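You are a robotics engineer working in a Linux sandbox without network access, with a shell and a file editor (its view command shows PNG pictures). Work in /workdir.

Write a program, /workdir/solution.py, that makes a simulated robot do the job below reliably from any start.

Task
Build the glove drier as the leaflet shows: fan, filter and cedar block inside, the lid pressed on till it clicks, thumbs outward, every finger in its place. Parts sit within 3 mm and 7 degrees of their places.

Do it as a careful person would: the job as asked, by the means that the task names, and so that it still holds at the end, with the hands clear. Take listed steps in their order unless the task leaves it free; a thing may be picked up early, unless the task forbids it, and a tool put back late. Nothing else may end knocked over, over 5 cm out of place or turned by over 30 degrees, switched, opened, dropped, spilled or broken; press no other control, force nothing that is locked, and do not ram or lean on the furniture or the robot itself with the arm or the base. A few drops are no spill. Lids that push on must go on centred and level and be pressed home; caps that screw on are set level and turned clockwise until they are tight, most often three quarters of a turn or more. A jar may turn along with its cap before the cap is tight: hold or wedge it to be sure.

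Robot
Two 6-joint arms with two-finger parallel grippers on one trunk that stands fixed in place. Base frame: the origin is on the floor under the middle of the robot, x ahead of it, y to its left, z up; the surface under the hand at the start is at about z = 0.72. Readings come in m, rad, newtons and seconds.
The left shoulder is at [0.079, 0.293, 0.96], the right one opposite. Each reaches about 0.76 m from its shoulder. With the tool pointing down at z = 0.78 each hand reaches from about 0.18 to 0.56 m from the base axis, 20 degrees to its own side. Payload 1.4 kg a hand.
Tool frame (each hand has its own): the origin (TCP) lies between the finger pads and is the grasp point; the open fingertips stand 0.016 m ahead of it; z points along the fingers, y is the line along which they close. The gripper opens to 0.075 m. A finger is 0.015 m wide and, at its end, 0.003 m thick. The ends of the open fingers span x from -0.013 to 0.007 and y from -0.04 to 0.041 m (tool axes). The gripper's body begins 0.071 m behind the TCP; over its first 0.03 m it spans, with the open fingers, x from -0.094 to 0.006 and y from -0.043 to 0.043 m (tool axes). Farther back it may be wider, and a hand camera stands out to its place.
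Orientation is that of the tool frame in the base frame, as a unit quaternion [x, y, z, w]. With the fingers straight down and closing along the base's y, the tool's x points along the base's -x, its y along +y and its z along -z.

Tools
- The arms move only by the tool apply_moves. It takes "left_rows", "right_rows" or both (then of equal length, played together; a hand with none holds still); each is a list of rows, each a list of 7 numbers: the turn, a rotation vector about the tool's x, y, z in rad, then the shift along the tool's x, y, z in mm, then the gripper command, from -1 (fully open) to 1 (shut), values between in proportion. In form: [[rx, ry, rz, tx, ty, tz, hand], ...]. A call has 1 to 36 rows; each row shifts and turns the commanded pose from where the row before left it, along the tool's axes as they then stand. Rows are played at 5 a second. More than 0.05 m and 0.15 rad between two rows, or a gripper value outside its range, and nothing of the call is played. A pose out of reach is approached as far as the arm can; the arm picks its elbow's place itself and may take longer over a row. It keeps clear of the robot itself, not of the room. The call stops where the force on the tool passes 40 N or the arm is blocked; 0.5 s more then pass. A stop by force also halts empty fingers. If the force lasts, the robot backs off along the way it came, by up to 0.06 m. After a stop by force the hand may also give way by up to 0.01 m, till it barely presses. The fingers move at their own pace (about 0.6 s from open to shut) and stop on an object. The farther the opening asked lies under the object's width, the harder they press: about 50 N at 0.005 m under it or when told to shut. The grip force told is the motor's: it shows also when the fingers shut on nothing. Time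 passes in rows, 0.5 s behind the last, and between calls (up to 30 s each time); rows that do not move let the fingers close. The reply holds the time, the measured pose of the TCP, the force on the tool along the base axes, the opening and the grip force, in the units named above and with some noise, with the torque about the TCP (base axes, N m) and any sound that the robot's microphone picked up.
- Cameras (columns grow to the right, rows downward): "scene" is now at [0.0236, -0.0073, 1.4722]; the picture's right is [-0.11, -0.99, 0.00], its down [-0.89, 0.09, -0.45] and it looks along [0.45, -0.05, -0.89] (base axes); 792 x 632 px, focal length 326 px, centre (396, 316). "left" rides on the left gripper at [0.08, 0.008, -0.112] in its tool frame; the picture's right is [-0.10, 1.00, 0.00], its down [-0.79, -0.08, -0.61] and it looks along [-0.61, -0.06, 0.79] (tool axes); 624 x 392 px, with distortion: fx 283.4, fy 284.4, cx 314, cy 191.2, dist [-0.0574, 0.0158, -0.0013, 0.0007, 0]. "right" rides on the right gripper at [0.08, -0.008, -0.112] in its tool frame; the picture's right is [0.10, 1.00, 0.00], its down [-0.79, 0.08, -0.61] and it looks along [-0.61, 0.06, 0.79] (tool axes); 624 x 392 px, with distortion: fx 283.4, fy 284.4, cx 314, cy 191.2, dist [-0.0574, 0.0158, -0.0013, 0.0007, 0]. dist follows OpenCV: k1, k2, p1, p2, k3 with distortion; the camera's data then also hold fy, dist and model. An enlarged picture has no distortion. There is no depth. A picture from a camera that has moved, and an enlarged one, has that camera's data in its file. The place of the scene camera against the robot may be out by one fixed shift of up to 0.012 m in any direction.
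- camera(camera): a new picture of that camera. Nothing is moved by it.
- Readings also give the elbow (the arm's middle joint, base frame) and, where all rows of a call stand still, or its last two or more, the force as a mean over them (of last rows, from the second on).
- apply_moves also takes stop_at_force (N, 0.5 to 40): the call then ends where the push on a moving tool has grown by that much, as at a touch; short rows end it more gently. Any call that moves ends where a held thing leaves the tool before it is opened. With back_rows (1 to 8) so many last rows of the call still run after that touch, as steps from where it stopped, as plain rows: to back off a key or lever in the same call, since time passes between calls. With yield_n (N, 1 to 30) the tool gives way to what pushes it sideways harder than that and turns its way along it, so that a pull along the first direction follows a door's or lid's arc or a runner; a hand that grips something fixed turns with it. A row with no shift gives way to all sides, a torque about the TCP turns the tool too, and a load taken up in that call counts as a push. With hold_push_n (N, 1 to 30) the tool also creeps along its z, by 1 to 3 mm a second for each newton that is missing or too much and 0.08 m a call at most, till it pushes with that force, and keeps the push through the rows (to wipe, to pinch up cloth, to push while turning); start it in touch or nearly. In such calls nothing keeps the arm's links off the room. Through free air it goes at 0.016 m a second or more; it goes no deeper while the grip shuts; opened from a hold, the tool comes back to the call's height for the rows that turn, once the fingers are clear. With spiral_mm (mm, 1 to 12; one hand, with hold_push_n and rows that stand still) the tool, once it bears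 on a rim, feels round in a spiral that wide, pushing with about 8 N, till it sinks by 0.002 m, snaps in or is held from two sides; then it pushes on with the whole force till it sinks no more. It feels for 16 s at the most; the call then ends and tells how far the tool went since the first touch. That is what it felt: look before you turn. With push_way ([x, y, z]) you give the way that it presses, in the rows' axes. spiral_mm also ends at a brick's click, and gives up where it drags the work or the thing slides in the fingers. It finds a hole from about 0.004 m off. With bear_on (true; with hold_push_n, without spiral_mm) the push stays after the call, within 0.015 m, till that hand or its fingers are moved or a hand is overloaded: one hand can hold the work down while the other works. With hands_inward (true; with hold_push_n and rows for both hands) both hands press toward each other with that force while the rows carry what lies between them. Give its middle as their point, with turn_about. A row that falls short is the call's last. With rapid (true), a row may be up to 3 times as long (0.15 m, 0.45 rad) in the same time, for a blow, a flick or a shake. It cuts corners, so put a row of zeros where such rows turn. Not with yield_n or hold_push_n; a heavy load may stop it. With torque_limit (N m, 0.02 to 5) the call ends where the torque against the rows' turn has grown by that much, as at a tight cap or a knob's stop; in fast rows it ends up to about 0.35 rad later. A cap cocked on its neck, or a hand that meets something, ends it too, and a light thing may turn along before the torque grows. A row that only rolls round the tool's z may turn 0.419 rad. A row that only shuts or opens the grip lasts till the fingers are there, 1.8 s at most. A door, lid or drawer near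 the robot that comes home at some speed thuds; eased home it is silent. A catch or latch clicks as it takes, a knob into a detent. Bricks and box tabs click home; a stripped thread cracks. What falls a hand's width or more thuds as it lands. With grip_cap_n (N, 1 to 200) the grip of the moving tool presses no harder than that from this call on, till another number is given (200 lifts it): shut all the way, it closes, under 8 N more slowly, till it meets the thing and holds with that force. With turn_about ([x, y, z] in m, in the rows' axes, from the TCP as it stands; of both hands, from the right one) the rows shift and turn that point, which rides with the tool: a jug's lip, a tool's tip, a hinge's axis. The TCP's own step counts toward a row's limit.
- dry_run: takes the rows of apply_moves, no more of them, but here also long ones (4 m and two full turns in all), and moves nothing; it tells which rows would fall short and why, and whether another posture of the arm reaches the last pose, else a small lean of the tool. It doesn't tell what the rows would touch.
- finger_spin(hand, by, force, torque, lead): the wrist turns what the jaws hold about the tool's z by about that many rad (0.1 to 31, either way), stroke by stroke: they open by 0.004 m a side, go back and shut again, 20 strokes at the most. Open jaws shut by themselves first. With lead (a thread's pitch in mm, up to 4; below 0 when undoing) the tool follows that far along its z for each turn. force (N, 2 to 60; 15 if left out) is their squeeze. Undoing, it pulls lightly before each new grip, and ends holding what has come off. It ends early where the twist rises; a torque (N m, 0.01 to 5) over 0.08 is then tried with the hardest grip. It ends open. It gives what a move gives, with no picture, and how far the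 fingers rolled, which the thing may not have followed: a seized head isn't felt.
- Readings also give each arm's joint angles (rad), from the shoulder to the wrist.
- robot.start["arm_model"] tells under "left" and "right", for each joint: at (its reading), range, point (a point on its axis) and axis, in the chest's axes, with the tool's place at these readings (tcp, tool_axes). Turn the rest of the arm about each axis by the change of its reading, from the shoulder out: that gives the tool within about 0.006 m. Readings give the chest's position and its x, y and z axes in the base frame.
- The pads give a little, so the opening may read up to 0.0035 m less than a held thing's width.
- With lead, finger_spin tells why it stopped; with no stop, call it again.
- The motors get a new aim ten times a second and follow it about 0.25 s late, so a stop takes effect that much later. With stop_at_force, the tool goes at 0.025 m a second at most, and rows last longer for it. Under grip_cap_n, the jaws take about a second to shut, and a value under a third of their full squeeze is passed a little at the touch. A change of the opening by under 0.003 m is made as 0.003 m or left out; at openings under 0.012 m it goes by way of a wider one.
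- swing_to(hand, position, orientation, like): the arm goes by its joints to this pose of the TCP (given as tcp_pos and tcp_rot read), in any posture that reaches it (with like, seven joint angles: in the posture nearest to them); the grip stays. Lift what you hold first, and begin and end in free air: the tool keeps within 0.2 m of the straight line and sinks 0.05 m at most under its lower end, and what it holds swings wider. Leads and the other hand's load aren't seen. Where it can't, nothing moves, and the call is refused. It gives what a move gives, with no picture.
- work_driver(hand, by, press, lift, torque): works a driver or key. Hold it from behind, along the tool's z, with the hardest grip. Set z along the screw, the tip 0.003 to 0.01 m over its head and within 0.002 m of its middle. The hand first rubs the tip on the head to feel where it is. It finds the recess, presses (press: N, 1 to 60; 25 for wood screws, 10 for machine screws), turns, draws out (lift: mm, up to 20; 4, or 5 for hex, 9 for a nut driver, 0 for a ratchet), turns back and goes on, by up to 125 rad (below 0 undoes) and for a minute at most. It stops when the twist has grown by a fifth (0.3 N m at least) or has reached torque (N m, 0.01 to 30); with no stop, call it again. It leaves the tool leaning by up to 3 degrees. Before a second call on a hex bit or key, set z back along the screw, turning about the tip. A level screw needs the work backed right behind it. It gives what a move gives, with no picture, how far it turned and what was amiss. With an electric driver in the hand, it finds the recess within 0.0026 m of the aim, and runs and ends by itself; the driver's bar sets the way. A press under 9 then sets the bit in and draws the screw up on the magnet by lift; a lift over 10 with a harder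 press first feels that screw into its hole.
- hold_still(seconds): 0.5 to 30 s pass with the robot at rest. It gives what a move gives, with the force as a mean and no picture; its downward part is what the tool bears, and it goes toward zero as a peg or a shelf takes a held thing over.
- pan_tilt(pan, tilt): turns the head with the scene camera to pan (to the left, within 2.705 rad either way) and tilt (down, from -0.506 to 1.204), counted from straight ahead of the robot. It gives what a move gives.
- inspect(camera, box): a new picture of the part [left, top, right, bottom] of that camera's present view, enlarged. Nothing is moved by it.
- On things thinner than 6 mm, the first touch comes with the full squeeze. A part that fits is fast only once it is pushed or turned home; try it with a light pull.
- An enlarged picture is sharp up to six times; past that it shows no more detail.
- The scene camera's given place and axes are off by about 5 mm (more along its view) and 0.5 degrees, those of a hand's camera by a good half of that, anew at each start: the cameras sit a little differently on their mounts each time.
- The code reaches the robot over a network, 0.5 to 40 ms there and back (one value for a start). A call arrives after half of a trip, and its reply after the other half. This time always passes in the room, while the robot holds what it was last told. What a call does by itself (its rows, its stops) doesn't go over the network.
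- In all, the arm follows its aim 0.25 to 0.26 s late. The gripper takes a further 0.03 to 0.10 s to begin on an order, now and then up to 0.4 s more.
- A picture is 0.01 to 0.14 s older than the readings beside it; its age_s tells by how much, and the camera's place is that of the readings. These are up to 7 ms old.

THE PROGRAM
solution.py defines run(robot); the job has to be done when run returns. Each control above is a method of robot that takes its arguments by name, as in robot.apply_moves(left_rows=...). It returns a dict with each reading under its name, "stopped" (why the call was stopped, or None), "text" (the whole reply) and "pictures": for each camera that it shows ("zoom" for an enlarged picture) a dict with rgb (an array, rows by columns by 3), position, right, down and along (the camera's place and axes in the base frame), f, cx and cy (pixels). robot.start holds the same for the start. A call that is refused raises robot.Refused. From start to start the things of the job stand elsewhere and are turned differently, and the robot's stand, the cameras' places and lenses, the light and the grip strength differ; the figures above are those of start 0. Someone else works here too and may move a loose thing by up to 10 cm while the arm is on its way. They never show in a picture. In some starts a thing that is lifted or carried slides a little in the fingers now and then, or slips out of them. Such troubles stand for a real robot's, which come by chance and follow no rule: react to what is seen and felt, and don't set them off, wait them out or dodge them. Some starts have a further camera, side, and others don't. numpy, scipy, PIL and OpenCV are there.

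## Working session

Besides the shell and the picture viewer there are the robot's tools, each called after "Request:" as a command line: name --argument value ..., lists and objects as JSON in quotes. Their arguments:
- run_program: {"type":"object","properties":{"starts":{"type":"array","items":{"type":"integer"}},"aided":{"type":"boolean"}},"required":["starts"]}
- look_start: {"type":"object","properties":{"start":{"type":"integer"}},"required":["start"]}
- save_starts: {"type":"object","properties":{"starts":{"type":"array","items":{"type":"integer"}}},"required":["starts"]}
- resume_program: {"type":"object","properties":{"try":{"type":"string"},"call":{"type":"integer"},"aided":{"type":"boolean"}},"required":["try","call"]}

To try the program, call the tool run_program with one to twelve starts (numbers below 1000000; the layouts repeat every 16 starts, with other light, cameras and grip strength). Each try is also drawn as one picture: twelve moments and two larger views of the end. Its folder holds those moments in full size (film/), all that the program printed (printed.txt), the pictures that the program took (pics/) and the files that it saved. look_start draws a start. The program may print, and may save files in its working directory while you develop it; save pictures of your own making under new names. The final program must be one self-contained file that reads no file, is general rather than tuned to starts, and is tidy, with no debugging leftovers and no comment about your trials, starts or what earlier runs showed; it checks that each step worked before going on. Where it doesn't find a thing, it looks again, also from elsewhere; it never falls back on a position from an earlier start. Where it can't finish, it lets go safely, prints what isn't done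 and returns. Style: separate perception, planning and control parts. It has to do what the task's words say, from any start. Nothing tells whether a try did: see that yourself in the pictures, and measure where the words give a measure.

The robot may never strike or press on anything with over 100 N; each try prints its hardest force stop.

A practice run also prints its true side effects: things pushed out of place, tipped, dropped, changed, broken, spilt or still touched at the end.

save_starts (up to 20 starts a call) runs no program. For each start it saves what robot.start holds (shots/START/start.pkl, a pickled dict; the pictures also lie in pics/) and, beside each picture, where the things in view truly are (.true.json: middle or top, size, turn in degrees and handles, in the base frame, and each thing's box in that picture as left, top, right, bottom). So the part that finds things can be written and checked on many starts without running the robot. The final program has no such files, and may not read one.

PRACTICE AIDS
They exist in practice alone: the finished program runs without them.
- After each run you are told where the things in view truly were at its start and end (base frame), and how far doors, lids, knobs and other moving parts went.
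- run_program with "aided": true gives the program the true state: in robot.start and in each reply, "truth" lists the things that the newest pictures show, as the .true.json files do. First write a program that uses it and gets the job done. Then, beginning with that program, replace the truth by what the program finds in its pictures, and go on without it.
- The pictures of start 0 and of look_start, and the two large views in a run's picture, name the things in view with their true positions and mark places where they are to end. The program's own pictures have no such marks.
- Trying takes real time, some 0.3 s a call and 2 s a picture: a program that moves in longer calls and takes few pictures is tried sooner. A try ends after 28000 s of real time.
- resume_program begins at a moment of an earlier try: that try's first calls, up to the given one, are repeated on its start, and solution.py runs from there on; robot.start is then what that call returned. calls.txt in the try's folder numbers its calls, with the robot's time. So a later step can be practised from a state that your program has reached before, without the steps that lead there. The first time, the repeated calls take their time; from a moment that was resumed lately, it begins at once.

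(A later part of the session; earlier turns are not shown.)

```bash
cd /workdir; cat src/h1_workplace.py src/h2_handling.py src/h3_job.py
```

```text
# ======================================================================================
# The job: keeping track of things
# ======================================================================================

class Workplace:
    """The robot's arms and head with what they know of the table, where parts of the given kinds are to be found."""

    def __init__(self, robot, kinds):
        self.kinds, self.world, self.head = kinds, World(), Head(robot)
        self.arms = [Arm(robot, name) for name in SIDES]
        self.overview, self.looks, self.spots, self.searched = None, [], None, None

    def obstacles(self, arm):
        others = [body for other in self.arms if other is not arm for body in other.hand() + other.limbs]
        return Obstacles(self.world.in_the_way(but=arm.held) + others)

    def travel(self, arm, q):
        """Take one arm to a posture, with the other out of its way."""
        for other in self.arms:
            if other is not arm:
                self.park(other)
        arm.travel(q, self.obstacles(arm))

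    def park(self, arm):
        if np.abs(arm.q - arm.rest).max() > .1:
            arm.travel(arm.rest, self.obstacles(arm))

    def missing(self):
        kinds = list(self.kinds)
        for part in self.world.parts:
            kinds.remove(part.kind)
        return kinds

    def _new_overview(self, view):
        return Survey(self.world, view, [body for arm in self.arms for body in arm.hand() + arm.limbs])

    def get_ready(self):
        """Clear the view, find the mat and the parts, and get to know the arms."""
        for arm in self.arms:
            arm.follow(timed(arm, [arm.q, arm.rest]))
        self._first_overview()
        self.overview.find(self.missing())
        self.overview.outline_clutter()
        for arm in self.arms:
            self._calibrate(arm)
        self.search_anew()
        self._clear_doubts()

    def _first_overview(self):
        """Turn the head one way after another till it makes out the mat, the base and the lid."""
        for pan, tilt in Head.POSES:
            self.head.turn(pan, tilt)
            view, self.world.parts, self.world.clutter = self.head.mosaic(), [], []
            try:
                locate_mat(self.world, view)
            except Trouble as trouble:
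                note(trouble)
                continue
            self.overview = self._new_overview(view)
            self.overview.outline_clutter()
            self.overview.find([BASE, LID])
            if len(self.world.parts) == 2:
                return
        raise Trouble("the drier's base and lid can't be found")

    def _calibrate(self, arm):
        """Learn where the camera sits on the gripper, and how the arm differs from its readings."""
        postures = [arm.model.readings(pose(rot(-Y * lean) @ rot(Z * yaw * arm.side) @ DOWNWARD,
                                            carry(self.world.mat.T, (x, y * arm.side, z))))
                    for x, y, z, yaw, lean in [(-.1, .08, .17, -.3, .1), (-.04, .1, .19, -.5, .6),
                                               (-.09, .28, .15, 1., .1), (-.08, .2, .15, -1.3, .15)]]
        for k, q in enumerate(q for q in postures if joint_room(q) > .03):
            self.travel(arm, q)
            if k == 0:
                views = [(arm.picture(), arm.width)]
                arm.set_grip(25 * MM)
                views.append((arm.picture(carry(arm.tool.T, box(.02, .03, (-.04, .02)))), arm.width))
                locate_eye(arm, views)
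                arm.set_grip(OPEN)
            look(self.world, arm)

    def survey(self, holders):
        """Look over the table again; gives the parts that aren't where they were, which are forgotten.

        The `holders` are the filled seats whose parts carry others, the base's first.
        """
        for arm in self.arms:
            self.park(arm)
        base, earlier, self.overview = holders[0].part, self.overview, self._new_overview(self.head.mosaic())
        self.overview.relocate(base, holders)
        gone = [part for part in self.world.parts if part is not base and not self.overview.confirms(part, earlier)]
        gone = [part for part in self.world.parts if any(part.hangs_from(other) for other in gone)]
        self.world.parts = [part for part in self.world.parts if part not in gone]
        if gone:
            self.search_anew()
        return gone

    def search_anew(self):
        """Forget where missing parts have been looked for."""
        self.spots = self.world.table_spots()
        self.searched = np.zeros(len(self.spots))

    def find_missing(self, open_seats):
        for seat in open_seats:
            if seat.kind in self.missing() and not any(seat.guides(part) for part in self.world.parts):
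                self.overview.find_in(seat)
        known = list(self.world.parts)
        self.overview.find(self.missing())
        for part in self.world.parts:
            part.doubtful |= part not in known
        self._clear_doubts()

    def _look_closer(self, spot, instead_of=None):
        """Look for what is missing about a spot, through a hand's camera and from a new side; gives that survey."""
        earlier = [self.overview] + [survey for there, survey in self.looks if norm(there - spot) < .04]
        arm, q = plan_view(self.world, self.arms, spot, np.array([survey.eye for survey in earlier]))
        self.travel(arm, q)
        look(self.world, arm)
        view = arm.picture(spot + box(.06, .06, .025) * (2.5 if instead_of and instead_of.kind.large else 1))
        view.frame = arm.eye.copy()
        if instead_of:
            self.world.parts.remove(instead_of)
        survey = Survey(self.world, view, arm.hand(), earlier[-1])
        self.looks.append((spot, survey))
        survey.find(self.missing())
        return survey

    def _likeliest_spot(self):
        """Where to look next for what is missing, if anywhere: the more often a spot was seen, the less it promises."""
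        promise = self.overview.promise(self.spots, self.missing()) * .08 ** self.searched
        nearness = np.exp(-(norm(self.spots[:, None] - self.spots) / .04) ** 2)
        return self.spots[(nearness @ promise * promise ** .5).argmax()] if promise.max() > 1.7 else None

    def _clear_doubts(self):
        """Look closer at doubtful parts, and then, while any is missing, at the likeliest places first."""
        checked, self.looks = [], []
        while True:
            doubtful = [part for part in self.world.parts if part.doubtful
                        and sum(norm(part.middle - spot) < .03 for spot in checked) < 2]
            spot = doubtful[0].middle if doubtful else self._likeliest_spot() if self.missing() else None
            if spot is None:
                return
            checked.append(spot)
            distance = norm((self.spots - spot)[:, :2])
            seen = distance < .035
            try:
                seen |= self._look_closer(spot, *doubtful[:1]).sees(self.spots) & (distance < .07)
            except Trouble as trouble:
                note(f"no closer look: {trouble}")
            self.searched += seen * (not doubtful)
# ======================================================================================
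# The job: taking parts up and putting them in their places
# ======================================================================================

def strayed(part, grasp):
    """Whether a held part sits in the fingers so differently from a grasp that plans for it no longer hold."""
    off = twist(grasp.T, inv(part.local))
    return norm(off[:3]) > 3.5 * MM or norm(off[3:]) > 6 * DEG


def check_hold(arm):
    if arm.width < 3 * MM:
        raise Trouble(f"the {arm.held.name} has left the fingers")


def take_hold(place, part, visit):
    """Shut the fingers on a part, after making sure from close by where it is."""
    arm, grasp, world = visit.arm, visit.grasp, place.world
    part.T = part.T @ visit.symmetry
    planned, arm.opening = part.T, visit.opening

    def tool_at(distance):
        return backed_off(part.T @ grasp.T, visit.way, distance)

    def see(**leeway):
        before = part.T
        share, count = look(world, arm, corners_of(part), [world.loose_prior(part, **leeway)], place.head)[part]
        if share < .4 or count < 12:
            part.T, part.doubtful = before, True
            raise Trouble(f"the {part.name} isn't seen where it was")
        if norm(twist(planned, part.T) / np.repeat([8 * MM, 12 * DEG], 3)) > 1:
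            raise Trouble(f"the {part.name} stands otherwise than was thought")

    place.travel(arm, arm.posture_for(tool_at(visit.STAND_OFF)))
    see()
    arm.glide(tool_at(28 * MM))
    arm.settle(tool_at(28 * MM), np.zeros(3), 2 * MM, 2 * DEG, height=5 * MM, tries=3)
    see(place=1 * MM, angle=1.5 * DEG)
    arm.glide(tool_at(1 * MM), 6 * MM)
    arm.settle(tool_at(0), np.zeros(3), 1.2 * MM, 1.2 * DEG)
    miss = twist(tool_at(0), arm.tool.T)
    if norm(miss[:3]) > 6 * MM:
        raise Trouble(f"the hand stays {norm(miss[:3]) / MM:.0f} mm short of the {part.name}")
    arm.set_grip(0, part.kind.squeeze)
    if not -4.5 * MM < arm.width - grasp.width < 2.5 * MM:
        width, part.doubtful = arm.width, True
        arm.set_grip(visit.opening)
        raise Trouble(f"the fingers shut to {width / MM:.0f} mm on the {part.name}")
    off = twist(tool_at(0), arm.tool.T) * [1, 0, 1, 0, 1, 0]
    part.parent, part.local, arm.held, arm.heard = arm.tool, inv(twisted(grasp.T, off)), part, ""


def lift(place, arm, height):
    arm.glide(moved(arm.tool.T, height * Z), 6 * MM)
    check_hold(arm)
    look(place.world, arm, corners_of(arm.held), [in_hand_prior(arm)], place.head)


def let_go(visit):
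    arm = visit.arm
    arm.held.hang_from(None)
    arm.held = None
    arm.set_grip(min(visit.opening, visit.grasp.width + 10 * MM))
    arm.glide(backed_off(arm.tool.T, visit.way, visit.STAND_OFF), 6 * MM)


class Placing:
    """Setting a held part down at the pose T on the mat."""

    def __init__(self, place, visit, T):
        self.place, self.visit, self.arm, self.part, self._T = place, visit, visit.arm, visit.arm.held, T
        self.kind, self.hover = self.part.kind, 20 * MM

    @property
    def T(self):
        return self._T

    def tool_at(self, gap, yaw=0.):
        """The tool's pose when the part is that far above its place, and turned by that much."""
        T = pose(rot(Z * yaw) @ self.T[:3, :3], self.T[:3, 3] + gap * Z)
        return T @ self.visit.symmetry @ inv(self.part.local)

    def see(self, loose):
        check_hold(self.arm)
        look(self.place.world, self.arm, corners_of(self.part), [in_hand_prior(self.arm, loose)], self.place.head)

    def approach(self):
        self.place.travel(self.arm, self.arm.posture_for(self.tool_at(self.hover)))
        self.see(1.)

    def finish(self):
        arm, part = self.arm, self.part
        arm.glide(self.tool_at(5 * MM), 4 * MM)
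        arm.settle(self.tool_at(3 * MM), part.local[:3, 3], 3 * MM, .8 * DEG)
        arm.glide(self.tool_at(-1.5 * MM), 2 * MM, False)
        let_go(self.visit)
        self.place.world.put_down(part, part.middle + Z)
        look(self.place.world, arm, corners_of(part), [self.place.world.loose_prior(part)], self.place.head)


class Fitting(Placing):
    """Putting a held part into its seat and pressing it home."""

    def __init__(self, place, visit, seat):
        super().__init__(place, visit, None)
        self.seat, self.hover = seat, self.kind.sinks + 15 * MM

    @property
    def T(self):
        return self.seat.T

    @property
    def gap(self):
        return self.seat.misfit(self.part)[1]

    def see(self, loose):
        """Look at the part and at what it goes onto; the latter has to be where it is thought to be."""
        check_hold(self.arm)
        priors = [in_hand_prior(self.arm, loose)] + drier_priors(self.seat.holder)
        focus = np.vstack([corners_of(self.part), carry(self.T, box(.02, .02, (-.005, .02)))])
        found = look(self.place.world, self.arm, focus, priors, self.place.head)
        shares, counts = np.array([found[part] for part in found if part.hangs_from(self.seat.base)]).T
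        if shares @ counts < .4 * counts.sum():
            raise Trouble("the drier isn't seen where it was")

    def line_up(self, yaw=0.):
        """Stand just above the seat's mouth, so that lowering leads into it."""
        arm, mouth, point = self.arm, self.kind.sinks, self.part.local[:3, 3]
        arm.glide(self.tool_at(mouth + 7 * MM, yaw), 3 * MM)
        arm.settle(self.tool_at(mouth, yaw), point, 1 * MM, .8 * DEG, 6 * MM, 3 * MM, 5)
        self.see(.4)
        arm.settle(self.tool_at(mouth, yaw), point, .8 * MM, .8 * DEG, 6 * MM, 3 * MM, 8)

    def enter(self):
        """Lower the part through the seat's mouth, feeling for that if it bears on the rim; tells whether it is in."""
        arm, mouth = self.arm, self.kind.sinks
        self.line_up()
        arm.lower(self.gap - mouth + 3 * MM)
        arm.lower(4 * MM)
        if self.gap > mouth - 3.5 * MM and self.seat.misfit(self.part)[0] < 3 * MM:
            arm.push(-Z, np.clip(self.kind.push, 2, 10), 3, spiral_mm=4 if self.kind.push else 3)
        self.see(.6)
        aside, gap, angle = self.seat.misfit(self.part)
        return aside < 3.5 * MM and gap < mouth - 2.5 * MM and angle < 7 * DEG

    def press(self):
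        """Push the part home, the harder the more often that has been tried; the lid has to be heard to click."""
        arm, seat = self.arm, self.seat
        force, seat.presses = self.kind.forces[min(seat.presses, len(self.kind.forces) - 1)], seat.presses + 1
        arm.glide(self.tool_at(min(self.gap, 1 * MM)), 3 * MM, False)
        for _ in range(3 if self.kind is LID else int(force > 0)):
            if force > 10:
                arm.bear(-Z * force, self.T[:3, 3])
            arm.push(-Z, force, 10)
            if self.clicked():
                break

    def clicked(self):
        self.seat.clicked |= "snap" in self.arm.heard or "click" in self.arm.heard
        return self.seat.clicked

    def finish(self):
        for _ in range(4):
            if self.seat.guides(self.part) or self.enter():
                break
            self.arm.glide(moved(self.arm.tool.T, (self.hover - self.gap) * Z), 4 * MM)
            self.see(2.)
            if strayed(self.part, self.visit.grasp):
                raise Trouble(f"the {self.seat.name} has shifted in the fingers")
        else:
            raise Trouble(f"the {self.seat.name} doesn't enter its seat")
        self.press()
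        self.part.T = self.T @ shift(0, 0, max(self.gap, 0)) @ self.visit.symmetry
        let_go(self.visit)
        self.check()

    def check(self):
        """With the hand clear, make sure that the part sits in its seat."""
        part, seat = self.part, self.seat
        part.T = part.T @ inv(self.visit.symmetry)
        part.hang_from(seat.holder.part)
        for leeway in (3, 1.5):
            priors = [Prior(part, leeway * MM, 2 * DEG)] + drier_priors(seat.holder)
            share, count = look(self.place.world, self.arm, corners_of(part), priors, self.place.head)[part]
            aside, gap, angle = seat.misfit(part)
            if share > .4 and aside < 1.8 * MM and abs(gap) < 1.8 * MM and angle < 4 * DEG:
                break
        else:
            part.hang_from(None)
            part.doubtful = share < .5
            raise Trouble(f"the {seat.name} doesn't sit right")
        if self.kind is LID and not self.clicked() and (gap > .7 * MM or seat.presses < 3):
            part.hang_from(None)
            raise Trouble("the lid hasn't clicked")
        part.T, seat.part = blend(seat.T, part.T, .5), part


class Slotting(Fitting):
    """The filter has next to no play, neither between the base's walls nor between the ribs further down."""

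    RIBS = 27.3 * MM

    def enter(self):
        """Go in between the walls askew, turn straight so that they centre the filter, and rock it into the slots."""
        arm, point = self.arm, self.part.local[:3, 3]
        askew = max((22 * DEG, -22 * DEG), key=lambda yaw: joint_room(arm.model.readings(self.tool_at(self.hover, yaw))))
        self.line_up(askew)
        arm.glide(self.tool_at(self.RIBS + 4.5 * MM, askew), 3 * MM)
        arm.settle(self.tool_at(self.RIBS + 4.5 * MM, askew), point, 1 * MM, .8 * DEG, height=1 * MM)
        arm.glide(self.tool_at(self.RIBS + 4.5 * MM), 4 * MM, False)
        self.see(.6)
        arm.settle(self.tool_at(self.RIBS), point, 1 * MM, .6 * DEG, 3.5 * MM, 1.5 * MM, 4)
        arm.lower(self.gap - self.RIBS + 1 * MM)
        for swing in np.array([2, 3, 3, 4, 4]) * DEG:
            arm.rock(Z, point, swing)
            arm.lower(1 * MM, 1)
            self.see(1.)
            if self.gap < self.RIBS - 2.5 * MM and self.seat.misfit(self.part)[2] < 1.5 * DEG:
                return True
        return False
# ======================================================================================
# The job: the leaflet, step by step
# ======================================================================================

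class Builder:
    SETBACKS = 8

    def __init__(self, robot):
        self.foundation, self.steps = leaflet_steps()
        self.place = Workplace(robot, [seat.kind for seat in [self.foundation] + self.steps])
        self.world, self.arms = self.place.world, self.place.arms

    def left_to_do(self):
        return [seat for seat in self.steps if seat.part is None]

    def loose_parts(self):
        return [part for part in self.world.parts if not part.hangs_from(self.foundation.part)]

    def build(self):
        self.place.get_ready()
        self.foundation.part = self.world.all_of(BASE)[0]
        self.carry_on()

    def carry_on(self):
        goes = {seat: 0 for seat in self.steps}
        while True:
            self.take_stock()
            if not self.left_to_do():
                return
            seat = self.left_to_do()[0]
            goes[seat] += 1
            if goes[seat] > self.SETBACKS:
                raise Trouble(f"the {seat.name} couldn't be fitted")
            try:
                self.work_on(seat)
            except Trouble as trouble:
                note(f"{seat.name}: {trouble}")
                self.free_hands()

    def take_stock(self):
        """Check that everything, fitted or loose, is still where it was, and find again what isn't."""
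        gone = self.place.survey([seat for seat in dict.fromkeys(step.holder for step in self.steps) if seat.part])
        for part in gone:
            note(f"the {part.name} isn't where it was")
        for seat in self.steps:
            if seat.part in gone:
                seat.part = None
        self.place.find_missing([seat for seat in self.left_to_do() if seat.holder.part])

    def choose(self, seat):
        """The loose part that is best taken to a seat, and the first leg of its way there."""
        parts = [part for part in self.loose_parts() if part.kind is seat.kind]
        if not parts:
            self.place.search_anew()
            raise Trouble("it can't be found")
        plans = []
        for part in sorted(parts, key=lambda part: -part.middle[1] - seat.guides(part)):
            cost, leg = Planner(self.world, part, self.arms, seat.kind.grasps).transfer(seat)
            plans.append((cost, part, leg))
            if cost < REGRASP_TOLL + 3:
                break
        _, part, leg = min(plans, key=lambda plan: plan[0])
        return (part, leg) if leg else self.make_room(part)

    def make_room(self, part):
        """A neighbour of a part that can't be got at, and a leg that takes it out of the way."""
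        for other in sorted(self.loose_parts(), key=lambda other: norm(other.middle - part.middle)):
            if other is not part and norm(other.middle - part.middle) < other.shape.reach + .12:
                leg = Planner(self.world, other, self.arms, other.kind.grasps).aside()
                if leg:
                    return other, leg
        raise Trouble("no hand can get at it")

    def work_on(self, seat):
        """Take a part to a seat, or to a place from which it can be taken there."""
        part, (visit, stop, next_visit) = self.choose(seat)
        arm = visit.arm
        attempted = part.T @ visit.symmetry @ visit.grasp.T
        try:
            take_hold(self.place, part, visit)
            if seat.guides(part) and (seat.presses < len(part.kind.forces) or part.kind is LID):
                visit.symmetry = seat.symmetry_of(part)
                return Fitting(self.place, visit, seat).finish()
            lift(self.place, arm, 25 * MM + seat.guides(part) * part.kind.sinks)
            placing = self.approach(next_visit, seat if stop is None else None, stop)
            attempted = placing.tool_at(0)
            placing.finish()
        except Trouble:
            arm.failures.append(attempted)
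            raise

    def approach(self, visit, seat, stop):
        """Bring the held part over its seat or its stop; where it slides in the fingers, plan anew."""
        arm, part = visit.arm, visit.arm.held
        for _ in range(4):
            if strayed(part, visit.grasp):
                stop, visit = Planner(self.world, part, [arm], [arm.grasp()]).release(seat)
            if stop is None:
                placing = (Slotting if part.kind is FILTER else Fitting)(self.place, visit, seat)
            else:
                placing = Placing(self.place, visit, stop)
            placing.approach()
            if not strayed(part, visit.grasp):
                return placing
        raise Trouble(f"the {part.name} keeps sliding in the fingers")

    def free_hands(self):
        """After trouble: back away, and set down what is still held."""
        for arm in self.arms:
            for last_try in (False, False, True):
                try:
                    self._free(arm, last_try)
                    break
                except Trouble as trouble:
                    note(f"freeing the {arm.name} hand: {trouble}")

    def _free(self, arm, at_once):
        part = arm.held
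        if part:
            arm.set_grip(0, part.kind.squeeze)
        if part and (arm.width < 3 * MM or at_once):
            self.world.parts.remove(part)
            self.place.search_anew()
            arm.held = part = None
            arm.set_grip(min(arm.width + 15 * MM, OPEN))
        if part is None:
            return arm.back_away()
        seats = [seat for seat in self.steps if seat.kind is part.kind and seat.holder.part and not seat.part]
        if any(seat.misfit(part)[0] < 6 * MM and seat.misfit(part)[1] < .6 * part.kind.sinks for seat in seats):
            return let_go(Visit(arm, None, arm.grasp(), OPEN, 0))
        lift(self.place, arm, 35 * MM)
        stop, visit = Planner(self.world, part, [arm], [arm.grasp()]).release()
        self.approach(visit, None, stop).finish()


def run(robot):
    builder = Builder(robot)
    try:
        builder.build()
    except (Trouble, robot.Refused) as trouble:
        note(f"giving up: {trouble}")
        builder.free_hands()
    left = builder.left_to_do()
    note("not done: " + ", ".join(seat.name for seat in left) if left else "the glove drier is built")
```

```bash
cd /workdir; cat src/g_control.py src/e1_world.py
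```

```text
# ======================================================================================
# Control: an arm with soft joints
# ======================================================================================

class Arm:
    """One arm: its readings, its commanded posture and the frames that ride on its tool.

    Each joint is a spring toward the commanded angle and comes to rest short of it by its friction,
    so the command is kept ahead by that much, and by what it takes to exert a wanted force.
    """

    STIFFNESS = np.array([78, 78, 82, 11, 11, 11.])
    FRICTION = np.array([6, 5, 9, 10.5, 9, 10]) * 1e-3
    FRICTION_PER_NM = np.array([0, 2.6, 1, 5, 5, 0]) * 1e-3
    SHOULDER = 1

    def __init__(self, robot, name):
        self.robot, self.name, self.side = robot, name, SIDES[name]
        self.q = self._posture(robot.start)
        self.aim, self.bias, self.roughness = self.q, np.zeros(6), np.ones(6)
        self.model = Calibration(self.side, self.q)
        self.tool = Frame()
        self.eye = Frame(inv(tool_pose(self.q, self.side)) @ View.mount(robot.start["pictures"][name]), self.tool)
        self.fingers = [Frame(None, self.tool, shape, "finger") for shape in FINGERS]
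        self.body = Frame(None, self.tool, GRIPPER, "gripper")
        self.limbs = [Frame(None, None, shape) for shape in LIMBS.values()] + [Frame(None, self.tool, CAMERA_MOUNT)]
        self.opening, self.held, self.heard, self.failures = OPEN, None, "", []
        self._take(robot.start)

    @property
    def rest(self):
        """A posture beside the trunk that leaves the whole table in the scene camera's view."""
        return np.array([.3 * self.side, -.1, 1.6, 1.45, np.pi / 2, .3 * self.side])

    def hand(self):
        return self.fingers + [self.body]

    def load(self):
        """Points over what the hand holds, in the tool's axes."""
        return self.held and carry(self.held.local, self.held.shape.skin(7 * MM))

    def grasp(self):
        """How the hand now holds its part."""
        return Grasp(inv(self.held.local), self.width + MM, 0.)

    def _as_told(self, q):
        """Joint angles in this program's sense from the robot's, or the other way round."""
        return q * [-1, 1, 1, 1, -1, -1] + [0, 0, 0, 0, np.pi, 0] if self.side > 0 else q

    def _posture(self, reply):
        """The joint angles, sharpened by the finer reading of the tool's pose."""
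        q = self._as_told(np.delete(np.array(reply[self.name + "_joint angles"], float), 2))
        T, R = tool_pose(q, self.side), Rotation.from_quat(reply[self.name + "_tcp_rot"]).as_matrix()
        miss = np.r_[reply[self.name + "_tcp_pos"] - T[:3, 3], rotvec(R @ T[:3, :3].T)]
        weight = np.r_[[6.] * 3, [.6] * 3]
        J = jacobian(q, self.side) * weight[:, None]
        return q + np.linalg.solve(J.T @ J + np.eye(6), J.T @ (miss * weight))

    def _take(self, reply):
        self.reply, self.q, self.width = reply, self._posture(reply), reply[self.name + "_width"]
        self.heard += str(reply.get("heard") or "")
        self.model.advance(self.q)
        frames = self.model.frames(self.q)
        self.tool.T = frames[-1]
        for limb, link in zip(self.limbs, LIMBS):
            limb.T = frames[link]
        for side, finger in zip((1, -1), self.fingers):
            finger.local = shift(0, side * self.width / 2, 0)

    def _row(self, step=np.zeros(6)):
        return [*map(float, step[3:]), *map(float, step[:3] / MM), float(1 - 2 * self.opening / OPEN)]

    def _move(self, rows, **options):
        try:
            self._take(self.robot.apply_moves(**{self.name + "_rows": rows}, **options))
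        except self.robot.Refused as refusal:
            self.take_up_command()
            raise Trouble(f"the {self.name} arm refuses to move: {refusal}")

    def allows(self, postures):
        """Whether the robot would let the arm go through these postures without meeting its own body."""
        poses = tool_pose(np.vstack([self.aim, postures]), self.side)
        try:
            text = self.robot.dry_run(**{self.name + "_rows": [self._row(twist(*pair)) for pair in zip(poses, poses[1:])]})["text"]
        except self.robot.Refused:
            return True
        return "would meet" not in text or (len(postures) == 1 and "another posture" in text)

    def play(self, aims, **options):
        """Command the postures, one a row."""
        rows, poses = [], tool_pose(np.vstack([self.aim, aims]), self.side)
        for A, B in zip(poses, poses[1:]):
            step = twist(A, B)
            parts = int(max(norm(step[:3]) / .048, norm(step[3:]) / .145)) + 1
            between = [blend(A, B, k / parts) for k in range(parts + 1)]
            rows += [self._row(step) for step in map(twist, between, between[1:])]
        for first in range(0, len(rows), 36):
            self._move(rows[first:first + 36], **options)
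            why = self.reply["stopped"] or ("out of reach" in self.reply["text"] and "out of reach")
            if why:
                self.take_up_command()
                raise Trouble(f"the {self.name} arm was stopped: {why}")
        self.aim = aims[-1]

    def take_up_command(self):
        """Command the present posture outright, so that the command is known again."""
        T = tool_pose(self.q, self.side)
        self.aim = self.q
        try:
            self._take(self.robot.swing_to(hand=self.name, position=T[:3, 3].tolist(),
                                           orientation=Rotation.from_matrix(T[:3, :3]).as_quat().tolist(),
                                           like=np.insert(self._as_told(self.q), 2, 0).tolist()))
        except self.robot.Refused as refusal:
            note(f"the {self.name} arm keeps its old command: {refusal}")

    def _reachable(self, aim):
        return np.clip(aim, JOINT_RANGE[:, 0] + [0, 0, .3, 0, .1, 0] + .005, JOINT_RANGE[:, 1] - .005)

    def friction(self, q, torques=0.):
        """How far each joint's command has to lead it, while it exerts these torques."""
        load = np.abs(torques - gravity_torques(q, self.side))
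        return self.roughness * (self.FRICTION + self.FRICTION_PER_NM * load)

    @property
    def lead(self):
        return self.aim - self.q - self.bias

    def follow(self, path, free=True):
        """Go along postures, one a row, leading each joint by its friction in the way that it turns."""
        steps = np.diff(np.vstack([self.q, path]), axis=0)
        lead, aims, before = self.lead, [], self.q
        for q, step, coming, friction in zip(path, steps, np.vstack([steps[1:], np.zeros(6)]), self.friction(path)):
            lead = np.clip(lead + 14 * step, -friction, friction)
            aims.append(self._reachable(q + self.bias + lead + coming * [0, 0, 0, .4, .4, .4]))
        for q in path[:-2]:
            self.model.advance(q)
        self.play(np.array(aims + aims[-1:]))
        way = np.sign(steps[-3:].sum(0))
        slid = ((self.q - before) * way > .01) & (lead * way > .95 * friction) & free
        surprise = np.where(slid, np.clip(self.lead - way * friction, -.01, .01), 0)
        self.bias = self.bias + .15 * surprise
        self.roughness = np.clip(self.roughness + .08 * surprise * way / friction, .4, 3)

    def nudge(self, step):
        """Turn joints by a little each. The others are left slack; one that is stuck is urged on harder."""
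        way = np.sign(step)
        lead = np.maximum(np.abs(step) + .85 * self.friction(self.q), self.lead * way + .002)
        self.play(self._reachable(self.q + self.bias + way * lead)[None])

    def posture_for(self, tool):
        q = self.model.readings(tool)
        if np.any(joint_room(q) < -.02):
            raise Trouble(f"the {self.name} arm can't reach")
        return q

    def travel(self, q, obstacles):
        """Go to a posture by a way that is clear."""
        self.follow(plan_path(self, q, obstacles, max(self.opening, self.width), self.load()))

    def glide(self, tool, pace=8 * MM, free=True):
        """Move the tool in a straight line, by `pace` a row."""
        step = twist(self.tool.T, tool)
        count = int(max(norm(step[:3]), norm(step[3:]) * .15) / pace) + 2
        shares = np.sin(np.linspace(0, np.pi / 2, count + 1)[1:]) * .5 + np.linspace(0, 1, count + 1)[1:] * .5
        self.follow(self.posture_for(np.array([twisted(self.tool.T, step * share) for share in shares])), free)

    def _motions(self, point):
        """Shift of a point that rides on the tool, and the tool's turn, for each joint."""
        J = jacobian(self.q, self.side)
        J[:3] += np.cross(J[3:].T, self.tool.T[:3, :3] @ point).T
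        return J

    def settle(self, tool, point, within, angle, above=0., height=1.5 * MM, tries=8):
        """Stand so that `lower` by `above` brings a point riding on the tool to where that pose would put it.

        The wrist's joints make the finer steps, so the others are moved only where they have to be.
        """
        for attempt in range(tries + 1):
            J = self._motions(point)
            slant = J[:, self.SHOULDER] / J[2, self.SHOULDER]
            miss = np.r_[carry(tool, point) - carry(self.tool.T, point), rotvec(tool[:3, :3] @ self.tool.T[:3, :3].T)]
            weigh = np.eye(6)
            weigh[:2, 2] = -slant[:2]
            weigh /= np.r_[within, within, height, angle, angle, angle][:, None]
            miss, J = weigh @ (miss + slant * above), weigh @ J
            if max(norm(miss[:2]), *np.abs(miss[2:])) < 1 or attempt == tries:
                return attempt < tries
            stress = np.array([3, 3, 1, 1, 1, 1.])[:, None]
            for joints in ([3, 4, 5], [1, 3, 4, 5], [0, 3, 4, 5], [0, 1, 3, 4, 5], list(range(6))):
                step = np.zeros(6)
                step[joints] = np.linalg.lstsq(J[:, joints] * stress, miss * stress[:, 0], rcond=1e-3)[0]
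                if np.abs(miss - J @ step).max() < .85:
                    break
            self.nudge(step * (np.abs(J * step).max(0) > .45))

    def lower(self, by, rows=3):
        """Sink by the shoulder joint alone, so that the way is exact however unevenly the joint slides."""
        step = np.zeros(6)
        step[self.SHOULDER] = -by / jacobian(self.q, self.side)[2, self.SHOULDER]
        start = self.q + self.bias + np.sign(step) * self.friction(self.q)
        self.play(self._reachable(np.linspace(start, start + step, rows + 1)[1:]))

    def rock(self, axis, point, angle):
        """Turn to and fro about an axis of the room through a point riding on the tool, keeping up what it presses with."""
        step = np.linalg.solve(self._motions(point), np.r_[0, 0, 0, axis * angle])
        step += np.sign(step) * self.friction(self.q) * [0, 0, 0, 0, 0, 1]
        self.play(self._reachable(self.aim + np.outer([.4, .7, 1, .6, .2, -.2, -.6, -1, -.6, -.2, 0], step)))

    def back_away(self):
        """Draw the empty hand back, unless it is parked."""
        for way in (0, 1) if np.abs(self.q - self.rest).max() > .1 else ():
            tool = backed_off(self.tool.T, way, 40 * MM)
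            if joint_room(self.model.readings(tool)) > 0:
                return self.glide(tool)

    def bear(self, force, at, most=.095):
        """In contact, exert as much of a force at a point of the room as a command at most so far off can bring about."""
        torques = jacobian(self.q, self.side).T @ np.r_[force, np.cross(at - self.tool.T[:3, 3], force)]
        bend = torques / self.STIFFNESS
        bend *= min(most / norm(jacobian(self.q, self.side)[:3] @ bend), 1)
        self.play(np.linspace(self.aim, self._reachable(self.q + self.bias + bend), 6)[1:])

    def push(self, way, force, rows, **options):
        """Creep along a way of the room till the tool pushes with a force, and let off again."""
        self._move([self._row()] * rows, hold_push_n=float(force), push_way=(way @ self.tool.T[:3, :3]).tolist(), **options)
        self.take_up_command()

    def set_grip(self, opening, squeeze=200):
        """Open or shut the fingers and wait for them."""
        self.opening = opening
        self.play(np.array([self.aim] * 2), grip_cap_n=squeeze)
        for _ in range(4):
            before = self.width
            if abs(self.width - opening) < 1.5 * MM:
                break
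            self.play(np.array([self.aim]))
            if abs(self.width - before) < .3 * MM:
                break

    def picture(self, points=None):
        """The hand camera's whole view, or an enlarged part of it that holds the points."""
        whole = self.robot.start["pictures"][self.name]
        view = View.of(whole, self.eye)
        box = [0, 0, *view.size] if points is None else view.box_round(points, 14, 5)
        return View.of(self.robot.inspect(camera=self.name, box=[int(v) for v in box])["pictures"]["zoom"], self.eye)
# ======================================================================================
# Perception: what is known of the table
# ======================================================================================

def corners_of(*bodies):
    return np.vstack([carry(body.T, body.shape.corners) for body in bodies])


class World:
    """Everything on and round the table, in the robot's base frame."""

    def __init__(self):
        self.mat = Frame(shift(.45, 0, .729), None, mat_shape(), "mat")
        self.table = Frame(None, self.mat, block((-272, 600), 596, (-40, -9), WOOD), "table")
        self.plate = Frame(None, None, PLATE, "the robot's plate")
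        self.walls = [Frame(None, self.mat, block((-700, 700), (side * 598, side * 700), (-9, 900), GREY), "wall")
                      for side in (1, -1)]
        self.trunk = Frame(None, None, TRUNK, "the robot's trunk")
        self.clutter, self.parts = [], []

    def bodies(self):
        """What is known well enough to be drawn."""
        return [self.mat, self.table, self.plate] + self.walls + self.parts

    def in_the_way(self, but=None):
        return [body for body in self.bodies() + self.clutter + [self.trunk] if body is not but]

    def all_of(self, kind):
        return [part for part in self.parts if part.kind is kind]

    def ground(self, points):
        """The height of the mat or the table under points."""
        local = carry(inv(self.mat.T), points)[..., :2]
        on_mat = ((local > self.mat.shape.low[:2]) & (local < self.mat.shape.high[:2])).all(-1)
        return self.mat.T[2, 3] - np.where(on_mat, 0, MAT_THICKNESS)

    def floors(self, kind, point):
        """The heights at which a part may rest about a point: on the table, the mat, the base's floor or the lid."""
        floors = np.unique(self.ground(point + box(7 * MM, 7 * MM, 0)))
        for large, top in () if kind.large else ((BASE, 8 * MM), (LID, 4 * MM)):
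            for support in self.all_of(large):
                if (np.abs(carry(inv(support.T), point)[:2]) < support.shape.high[:2] - 4 * MM).all():
                    floors = np.maximum(floors[-1:], support.T[2, 3] + top)
        return floors

    def put_down(self, part, eye, floor=None):
        """Slide a part along the line of sight from `eye` till it rests on a floor, or else on what is under it."""
        way = (part.middle - eye) / (part.middle - eye)[2]
        part.T = moved(part.T, way * ((floor or self.mat.T[2, 3]) - corners_of(part)[:, 2].min()))
        if floor is None:
            corners, under = corners_of(part), self.floors(part.kind, part.middle)[0]
            if under <= self.mat.T[2, 3]:
                under = self.ground(corners - way * MAT_THICKNESS / 2)
            part.T = moved(part.T, way * (under - corners[:, 2]).max())

    def let_tip(self, part):
        """Turn a part about its middle as its weight would, where it lies over the mat's edge."""
        middle = part.middle
        skin = carry(part.T, part.shape.skin(2 * MM)) - middle

        def height(R):
            points = skin @ R.T
            return (self.ground(points + middle) - points[:, 2]).max()

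        best = np.eye(3)
        for step in np.array([12, 8, 8, 4, 4, 4, 2, 2, 1]) * DEG:
            turns = [rot(rot(Z * bearing) @ X * step) @ best for bearing in np.arange(0, 360, 22.5) * DEG]
            best = min([best] + turns, key=lambda R: round(height(R) / (.1 * MM)))
        part.T = pose(best @ part.T[:3, :3], np.r_[middle[:2], height(best)] + best @ (part.T[:3, 3] - middle))

    def lies_flat(self, part):
        height = np.abs(corners_of(part)[:, 2].min() - self.floors(part.kind, part.middle)).min()
        return part.kind.off_rest(part.T[2, :3]) < 1.5 * DEG and height < 1.5 * MM

    def can_stay(self, part):
        """Whether a part would stay as it is posed: clear of the others, with its weight over what it touches."""
        skin = carry(part.T, part.shape.skin(max(3 * MM, part.shape.reach / 15)))
        near = [body for body in [self.mat, self.table] + self.parts
                if body is not part and norm(body.middle - part.middle) < body.shape.reach + part.shape.reach]
        gaps = np.min([body.shape.distance(carry(inv(body.T), skin)) for body in near], 0)
        sunk = self.ground(skin[:, None] + box(2.5 * MM, 2.5 * MM, 0)).min(1) - skin[:, 2]
        if (gaps < -3 * MM).mean() > .03 or sunk.max() > 4 * MM:
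            return False
        gaps = np.min([gaps] + [body.shape.distance(carry(inv(body.T), skin)) for body in self.clutter], 0)
        feet = skin[gaps < 2.5 * MM, :2].astype(np.float32)
        return len(feet) > 2 and cv2.pointPolygonTest(cv2.convexHull(feet), tuple(part.middle[:2]), True) > -3 * MM

    def loose_prior(self, part, place=3 * MM, angle=4 * DEG):
        if self.lies_flat(part):
            return Prior(part, (place, place, .3 * MM), (.3 * DEG, .3 * DEG, angle))
        return Prior(part, (place, place, 1.5 * MM), angle)

    def table_spots(self):
        """Points a little above the table, all over where parts may be."""
        spots = carry(self.mat.T, grid((.24, .03), (.57, .03), 0, 0, 0, 0)[:, :3] + (-.02, 0, 6 * MM))
        return spots[Obstacles(self.clutter + [self.trunk]).gaps(spots[:, None], 0., .01) > 0]

    def in_work_area(self, point):
        x, y, _ = carry(inv(self.mat.T), point)
        return -.31 < x < .24 and abs(y) < .6


class Head:
    """The scene camera."""

    POSES = [(0., 1.05), (0., 1.15), (.1, .98), (-.1, 1.1)]

    def __init__(self, robot):
        self.robot, self.frame, self.whole = robot, None, None

    def turn(self, pan, tilt):
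        self.robot.pan_tilt(pan=pan, tilt=tilt)
        picture = self.robot.camera(camera="scene")["pictures"]["scene"]
        self.frame = Frame(View.mount(picture))
        self.whole = View.of(picture, self.frame)

    def _enlarged(self, box):
        return View.of(self.robot.inspect(camera="scene", box=[int(v) for v in box])["pictures"]["zoom"], self.frame)

    def picture(self, points):
        """An enlarged picture that holds the points, with a frame of its own."""
        view = self._enlarged(self.whole.box_round(points, 8, 6))
        view.frame = self.frame.copy()
        return view

    def mosaic(self, zoom=3):
        """Enlarged pictures of all that the arms can reach, joined into one view."""
        pixels = self.whole.project(box((.12, .92), .66, (.72, .72)))
        tile, low, high = self.whole.size // zoom, pixels.min(0), pixels.max(0)
        counts = np.minimum(np.ceil((high - low) / tile), zoom).astype(int)
        first = np.clip((low + high - counts * tile) // 2, 0, self.whole.size - counts * tile)
        views = [self._enlarged([*(first + tile * at), *(first + tile * at + tile)]) for at in np.ndindex(*counts)]
        offsets = [np.round(views[0].centre - view.centre).astype(int) for view in views]
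        image = np.zeros((*(offsets[-1] + views[-1].size)[::-1], 3), np.uint8)
        for (left, top), view in zip(offsets, views):
            image[top:top + view.size[1], left:left + view.size[0]] = view.image
        return View(image, views[0].f, views[0].centre, self.frame)


def locate_mat(world, view):
    """Find the mat by its green felt, and correct the scene camera's place by it and by the robot's plate."""
    small = view.shrunk(3)
    red, green, blue = cv2.split(cv2.GaussianBlur(small.image.astype(np.float32), (0, 0), 1))
    felt = (1.76 * green > red + blue + 2) & (green > np.maximum(red, blue))
    felt = cv2.morphologyEx(felt.astype(np.uint8), cv2.MORPH_OPEN, np.ones((5, 5)))
    _, labels, stats, _ = cv2.connectedComponentsWithStats(felt)
    areas = np.r_[0, stats[1:, cv2.CC_STAT_AREA]]
    points = small.at_height(np.argwhere(areas[labels] > .25 * areas.max())[:, ::-1], world.mat.T[2, 3])[:, :2]
    if len(points) < 500:
        raise Trouble("the mat isn't in view")
    (_, right), (far, left) = np.percentile(points, (3, 97), axis=0)
    world.mat.T = shift(far - 96 * MM, (right + left) / 2, world.mat.T[2, 3])
    mat, camera = Prior(world.mat, (.02, .04, 0), (0, 0, 2 * DEG)), Prior(view.frame, 8 * MM, .5 * DEG)
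    on_mat = [(small, [world.mat], world.bodies())]
    search(on_mat, mat, grid((.024, .002), (.06, .002), 0, 0, 0, (.03, .005)), 1.5)
    fit(on_mat, [mat, camera], (4, 3, 2))
    against_table = corners_of(world.table)[:, 0].min() < corners_of(world.plate)[:, 0].max() + 20 * MM
    traced = [world.mat] + [world.plate] * int(against_table)
    fit([(small, traced, world.bodies())], [mat, camera], (9, 9, 5, 3), 500)
    fit([(view, traced, world.bodies())], [mat, camera], (5, 3, 2, 1.3), 500)
    if Outline(view, [world.mat], world.bodies()).agreement()[0][0] < .5:
        raise Trouble("the mat's edges aren't where its felt is")
```

```bash
cd /workdir; cat dev/shim.py dev/k1.py dev/w1.py dev/sm.sh dev/mk.sh dev/ed.py
```

```text
# dev harness: logging, overlay pictures, checkpoints
import sys; sys.path.insert(0,'/workdir/dev')
import dv,os,traceback
from dv import *
LOG=open('log.txt','a',buffering=1) if '/runs/' in os.getcwd() else sys.stdout; RB=[None]
def log(*a): print(*a,file=LOG)
def clock(): return RB[0].last.get('clock',0)
def note2(*a): log(f'!! t={clock():.0f}',*a)
dv.note=note2
TK={'glove drier lid':LID,'glove drier base':BASE,'fan wheel':FAN,'air filter':FILTER,'cedar block':CEDAR,'wrist tube':WRIST_TUBE,'drier palm':PALM,'little finger tube':LITTLE,'medium finger tube':MEDIUM,'long finger tube':LONG,'thumb tube':THUMB}
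PICS=[]; N=[0]; CUR=[None]
def wrap(owner,name):
    def deco(f):
        old=getattr(owner,name); setattr(owner,name,lambda *a,**k:f(old,*a,**k))
    return deco
def r1(v,k=1000): return '['+' '.join(f'{x*k:.1f}' for x in np.atleast_1d(v))+']'
@wrap(Arm,'picture')
def _(old,*a): v=old(*a); PICS.append(v); return v
@wrap(Head,'picture')
def _(old,*a): v=old(*a); PICS.append(v); return v
def vs_truth(p):
    tru=RB[0].last.get('truth'); c=[t for t in tru or [] if TK.get(t['name']) is getattr(p,'kind',0)]
    if not c: return ''
    t=min(c,key=lambda t:norm(t['centre']-p.middle))
    return f"e-t{r1(p.middle-t['centre'])} y{t.get('yaw')} t{t.get('tilt',0)}" if norm(t['centre']-p.middle)<.05 else ''
def state():
    f=CUR[0]
    if f is None or f.arm.held is not f.part: return ''
    D=inv(f.T)@f.part.T@inv(f.visit.symmetry); return f"p{r1(D[:3,3])} r{r1(rotvec(D[:3,:3]),1/DEG)}"
@wrap(dv,'look')
def _(old,world,arm,focus=None,priors=(),head=None):
    PICS.clear(); T0=arm.tool.T; p=priors[0].frame if priors else None; L0=p and p.local; r=old(world,arm,focus,priors,head); N[0]+=1
    os.makedirs('ov',exist_ok=True); tr=[world.mat]+world.parts
    ims=[draw(v,tr,world.bodies()+arm.hand()+arm.limbs,most=160) for v in PICS]; show(sheet([cv2.resize(i,None,fx=388/i.shape[0],fy=388/i.shape[0],interpolation=cv2.INTER_AREA) for i in ims],3),f'ov/{N[0]:03d}.jpg')
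    a=np.array(list(r.values())); d=twist(T0,arm.tool.T)
    log(f'   [{N[0]}] tool {norm(d[:3])*1e3:.1f}/{norm(d[3:])/DEG:.1f} ag {a[:,0]@a[:,1]/a[:,1].sum():.2f}',*([f'{r[p][0]:.2f}/{r[p][1]:.0f} d {norm(twist(L0,p.local)[:3])*1e3:.1f}/{norm(twist(L0,p.local)[3:])/DEG:.1f}',state(),vs_truth(p)] if p else []))
    return r
@wrap(Placing,'approach')
def _(old,s): CUR[0]=s; return old(s)
@wrap(Arm,'push')
def _(old,s,way,force,rows,**k):
    before=state(); n=len(RB[0].log); r=old(s,way,force,rows,**k); rep=RB[0].log[n][2]
    log('  ','spiral' if k else 'push',force,before,'->',state(),rep[s.name+'_wrist_force'],s.heard,(rep['stopped'] or '')[:50] if k and 'sank' not in (rep['stopped'] or '') else ''); return r
@wrap(Builder,'choose')
def _(old,s,seat):
    t=time.process_time(); part,leg=old(s,seat); g=leg[0].grasp.T
    log(f'== {seat.name} t={clock():.0f} {part.name}@{r1(part.middle)} {leg[0].arm.name} z{r1(g[:3,2],1)} y{r1(g[:3,1],1)}','' if leg[1] is None else 'STOP'+r1(leg[1][:3,3])+r1(leg[1][2,:3],1),f'cpu {time.process_time()-t:.0f}'); return part,leg
@wrap(Fitting,'check')
def _(old,s):
    T=s.seat.T
    try: old(s)
    finally: log('   seated',r1(np.array(s.seat.misfit(s.part))*[1,1,1e-3/DEG]*(2 if s.seat.part else 1)))
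@wrap(Workplace,'_look_closer')
def _(old,s,spot,instead=None):
    if clock()>LIMIT[0]: raise Done()
    known=list(s.world.parts); r=old(s,spot,instead); new=[p for p in s.world.parts if p not in known]
    log('  closer',r1(spot),instead and instead.name,'->',*[f'{p.name}{"?"*int(p.doubtful)} {p.merit:.2f} {r1(p.middle)} tilt {np.arccos(p.T[2,2])/DEG:.0f} {vs_truth(p)}' for p in new])
    show(draw(r.view,s.world.parts,s.world.bodies(),most=160),f'ov/{N[0]:03d}c.jpg'); return r
@wrap(Survey,'confirms')
def _(old,s,part,earlier):
    r=old(s,part,earlier); ra,se=s.rate(part)
    if not r or (ra<.5 and se>.3): log('  confirms',part.name,r,round(ra,2),round(se,2))
    return r
@wrap(Builder,'take_stock')
def _(old,s):
    CUR[0]=None; k=len(s.steps)-len(s.left_to_do())
    if k!=getattr(s,'ck',-1): s.ck=k; checkpoint(s,RB[0],k)
    if k>=STOP[0] or clock()>LIMIT[0]: raise Done()
    try: old(s)
    finally:
        o=s.place.overview; px=o.view.project(carry(s.world.mat.T,box((-.3,.26),.62,(0,0)))); lo=np.maximum(px.min(0),0).astype(int); hi=px.max(0).astype(int)
        show(draw(o.view,s.world.parts,s.world.bodies(),gamma=1,most=100)[lo[1]:hi[1],lo[0]:hi[0]],f'ov/{N[0]:03d}s.jpg')
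@wrap(Builder,'free_hands')
def _(old,s):
    TROUBLES[0]-=1
    if TROUBLES[0]<0: raise Done()
    old(s)
LIMIT=[9e9]; STOP=[99]; TROUBLES=[99]
class Done(Exception): pass
@wrap(Survey,'find')
def _(old,s,wanted,*a):
    if s.witness and KEEP[0]: os.makedirs('ov',exist_ok=True); dump((s,list(wanted)),RB[0],f'ov/{N[0]:03d}c.pkl')
    return old(s,wanted,*a)
KEEP=[0]
def checkpoint(b,rb,tag):
    dump((b,rb.first,rb.offset+len(rb.log)-1),rb,f'ck_{tag}.pkl')
    print(tag,rb.offset+len(rb.log)-1,file=open('ck.txt','a'))
def dump(x,rb,name):
    class P(pickle.Pickler):
        def persistent_id(s,o):
            if o is rb: return 'robot'
            if isinstance(o,View): o._blurred={}
            if isinstance(o,(Kind,Shape)):
                for k,v in vars(dv).items():
                    if v is o: return 'g:'+k
                    if isinstance(v,Kind) and v.shape is o: return 's:'+k
    with open(name,'wb') as f: P(f).dump(x)
def load(path,rb=None):
    class U(pickle.Unpickler):
        def persistent_load(s,p): return rb if p=='robot' else getattr(dv,p[2:]) if p[0]=='g' else getattr(dv,p[2:]).shape
    return U(open(path,'rb')).load()
def restore(rb,path):
    b,first,call=load(path,rb)
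    for x in b.steps: x.__dict__.setdefault('presses',0); x.__dict__.setdefault('clicked',False)
    for x in b.arms: x.heard=''
    if rb: rb.start=rb.first=first; rb.offset=call
    return b
def main(robot,resume=None,stop=99,troubles=99,then=None,limit=2400,keep=0):
    LIMIT[0]=limit; KEEP[0]=keep
    rb=RB[0]=B.Rec(robot); rb.first=robot.start; rb.offset=0; STOP[0]=stop; TROUBLES[0]=troubles; t=time.time()
    try:
        if resume:
            b=restore(rb,'/workdir/runs/'+resume); os.makedirs('ov',exist_ok=True)
            then(b) if then else b.carry_on()
        else: dv.run(rb)
    except Done: pass
    except Exception: log(traceback.format_exc()); print(traceback.format_exc()[-500:])
    log(f'END t={clock():.0f} real {time.time()-t:.0f} cpu {time.process_time():.0f}',{k:(n,round(x)) for k,(n,x) in B.TIMES.items()}); rb.save()
@wrap(Arm,'bear')
def _(old,s,*a):
    old(s,*a); log('   bear',state(),s.reply[s.name+'_wrist_force'],s.reply[s.name+'_moment'],s.reply.get('heard') or '')
import sys; sys.path.insert(0,'/workdir/dev')
from shim import *
ims=[]
for s in sys.argv[1:]:
    b=restore(None,f'/workdir/runs/028_start{s}/ck_0.pkl'); w=b.world; o=b.place.overview; w.clutter=[]; o=Survey(w,o.view,o.hands); o.outline_clutter()
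    im=o.small.image.copy(); im[o.behind]=im[o.behind]*.6+(100,0,0); im[o.hues['ground']&o.behind]=(0,120,0)
    px=o.small.project(carry(w.mat.T,box((.08,.45),.6,(0,0)))); lo=np.maximum(px.min(0),0).astype(int); hi=px.max(0).astype(int); ims.append(im[max(lo[1]-20,0):hi[1],lo[0]:hi[0]])
show(sheet(ims,3,1700),'/tmp/a.jpg')
import sys; sys.path.insert(0,'/workdir/dev')
from shim import *
for d in sorted(glob.glob(f'/workdir/runs/{sys.argv[1]}_start*')):
    b=restore(None,d+'/ck_0.pkl'); w=b.world; L=pickle.load(open(d+'/log.pkl','rb'))
    tr=[t for t in L[0][2]['truth']]; base=w.all_of(BASE)[0]; off=base.middle-tr[0]['centre']; off[2]=0
    txt=open(d+'/log.txt').read()
    print(d[-2:],'closer',txt.count('  closer'),'lost',txt.count('->\n'),'missing',[k.name for k in b.place.missing()],'doubt',[p.name for p in w.parts if p.doubtful],[l[:60] for l in txt.split('\n') if l[:2]=='!!'][:3])
    for t in tr:
        c=w.all_of(TK[t['name']]); p=min(c,key=lambda p:norm(p.middle-off-t['centre'])) if c else None
        if p is None: continue
        e=p.middle-off-t['centre']; tilt=np.arccos(p.T[2,2])/DEG
        if norm(e)>.003 or abs(tilt-t.get('tilt',0))>3: print('    ',p.name,r1(t['centre']),'err',r1(e),'tilt',round(tilt),t.get('tilt'),round(p.merit,2))
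#!/bin/bash
# short summary of runs: sm.sh 026 [width of trouble lines]
for d in /workdir/runs/$1_start*; do echo "$(basename $d): done $(tail -1 $d/ck.txt | cut -d' ' -f1) spirals $(grep -c spiral $d/log.txt) stops $(grep -c STOP $d/log.txt) closer $(grep -c '  closer' $d/log.txt) $(grep END $d/log.txt | cut -c1-32)"; grep -E '^!!|Error' $d/log.txt | cut -c3-${2:-110} | head -${3:-14}; done
#!/bin/bash
# dev solution: mk.sh "resume=...,stop=..."
printf "import sys; sys.path.insert(0,'/workdir/dev')\nfrom shim import *\ndef run(robot): main(robot,$1)\n" > /workdir/solution.py
import glob
def path(f): return f if '/' in f else glob.glob(f'/workdir/src/{f}_*.py')[0]
def sub(f,a,b,n=1):
    f=path(f); s=open(f).read(); assert a in s,(f,a); open(f,'w').write(s.replace(a,b,n))
def between(f,a,b,new):
    "replace from marker a up to (not including) marker b"
    f=path(f); s=open(f).read(); i=s.index(a); j=s.index(b,i) if b else len(s); open(f,'w').write(s[:i]+new+s[j:])
```

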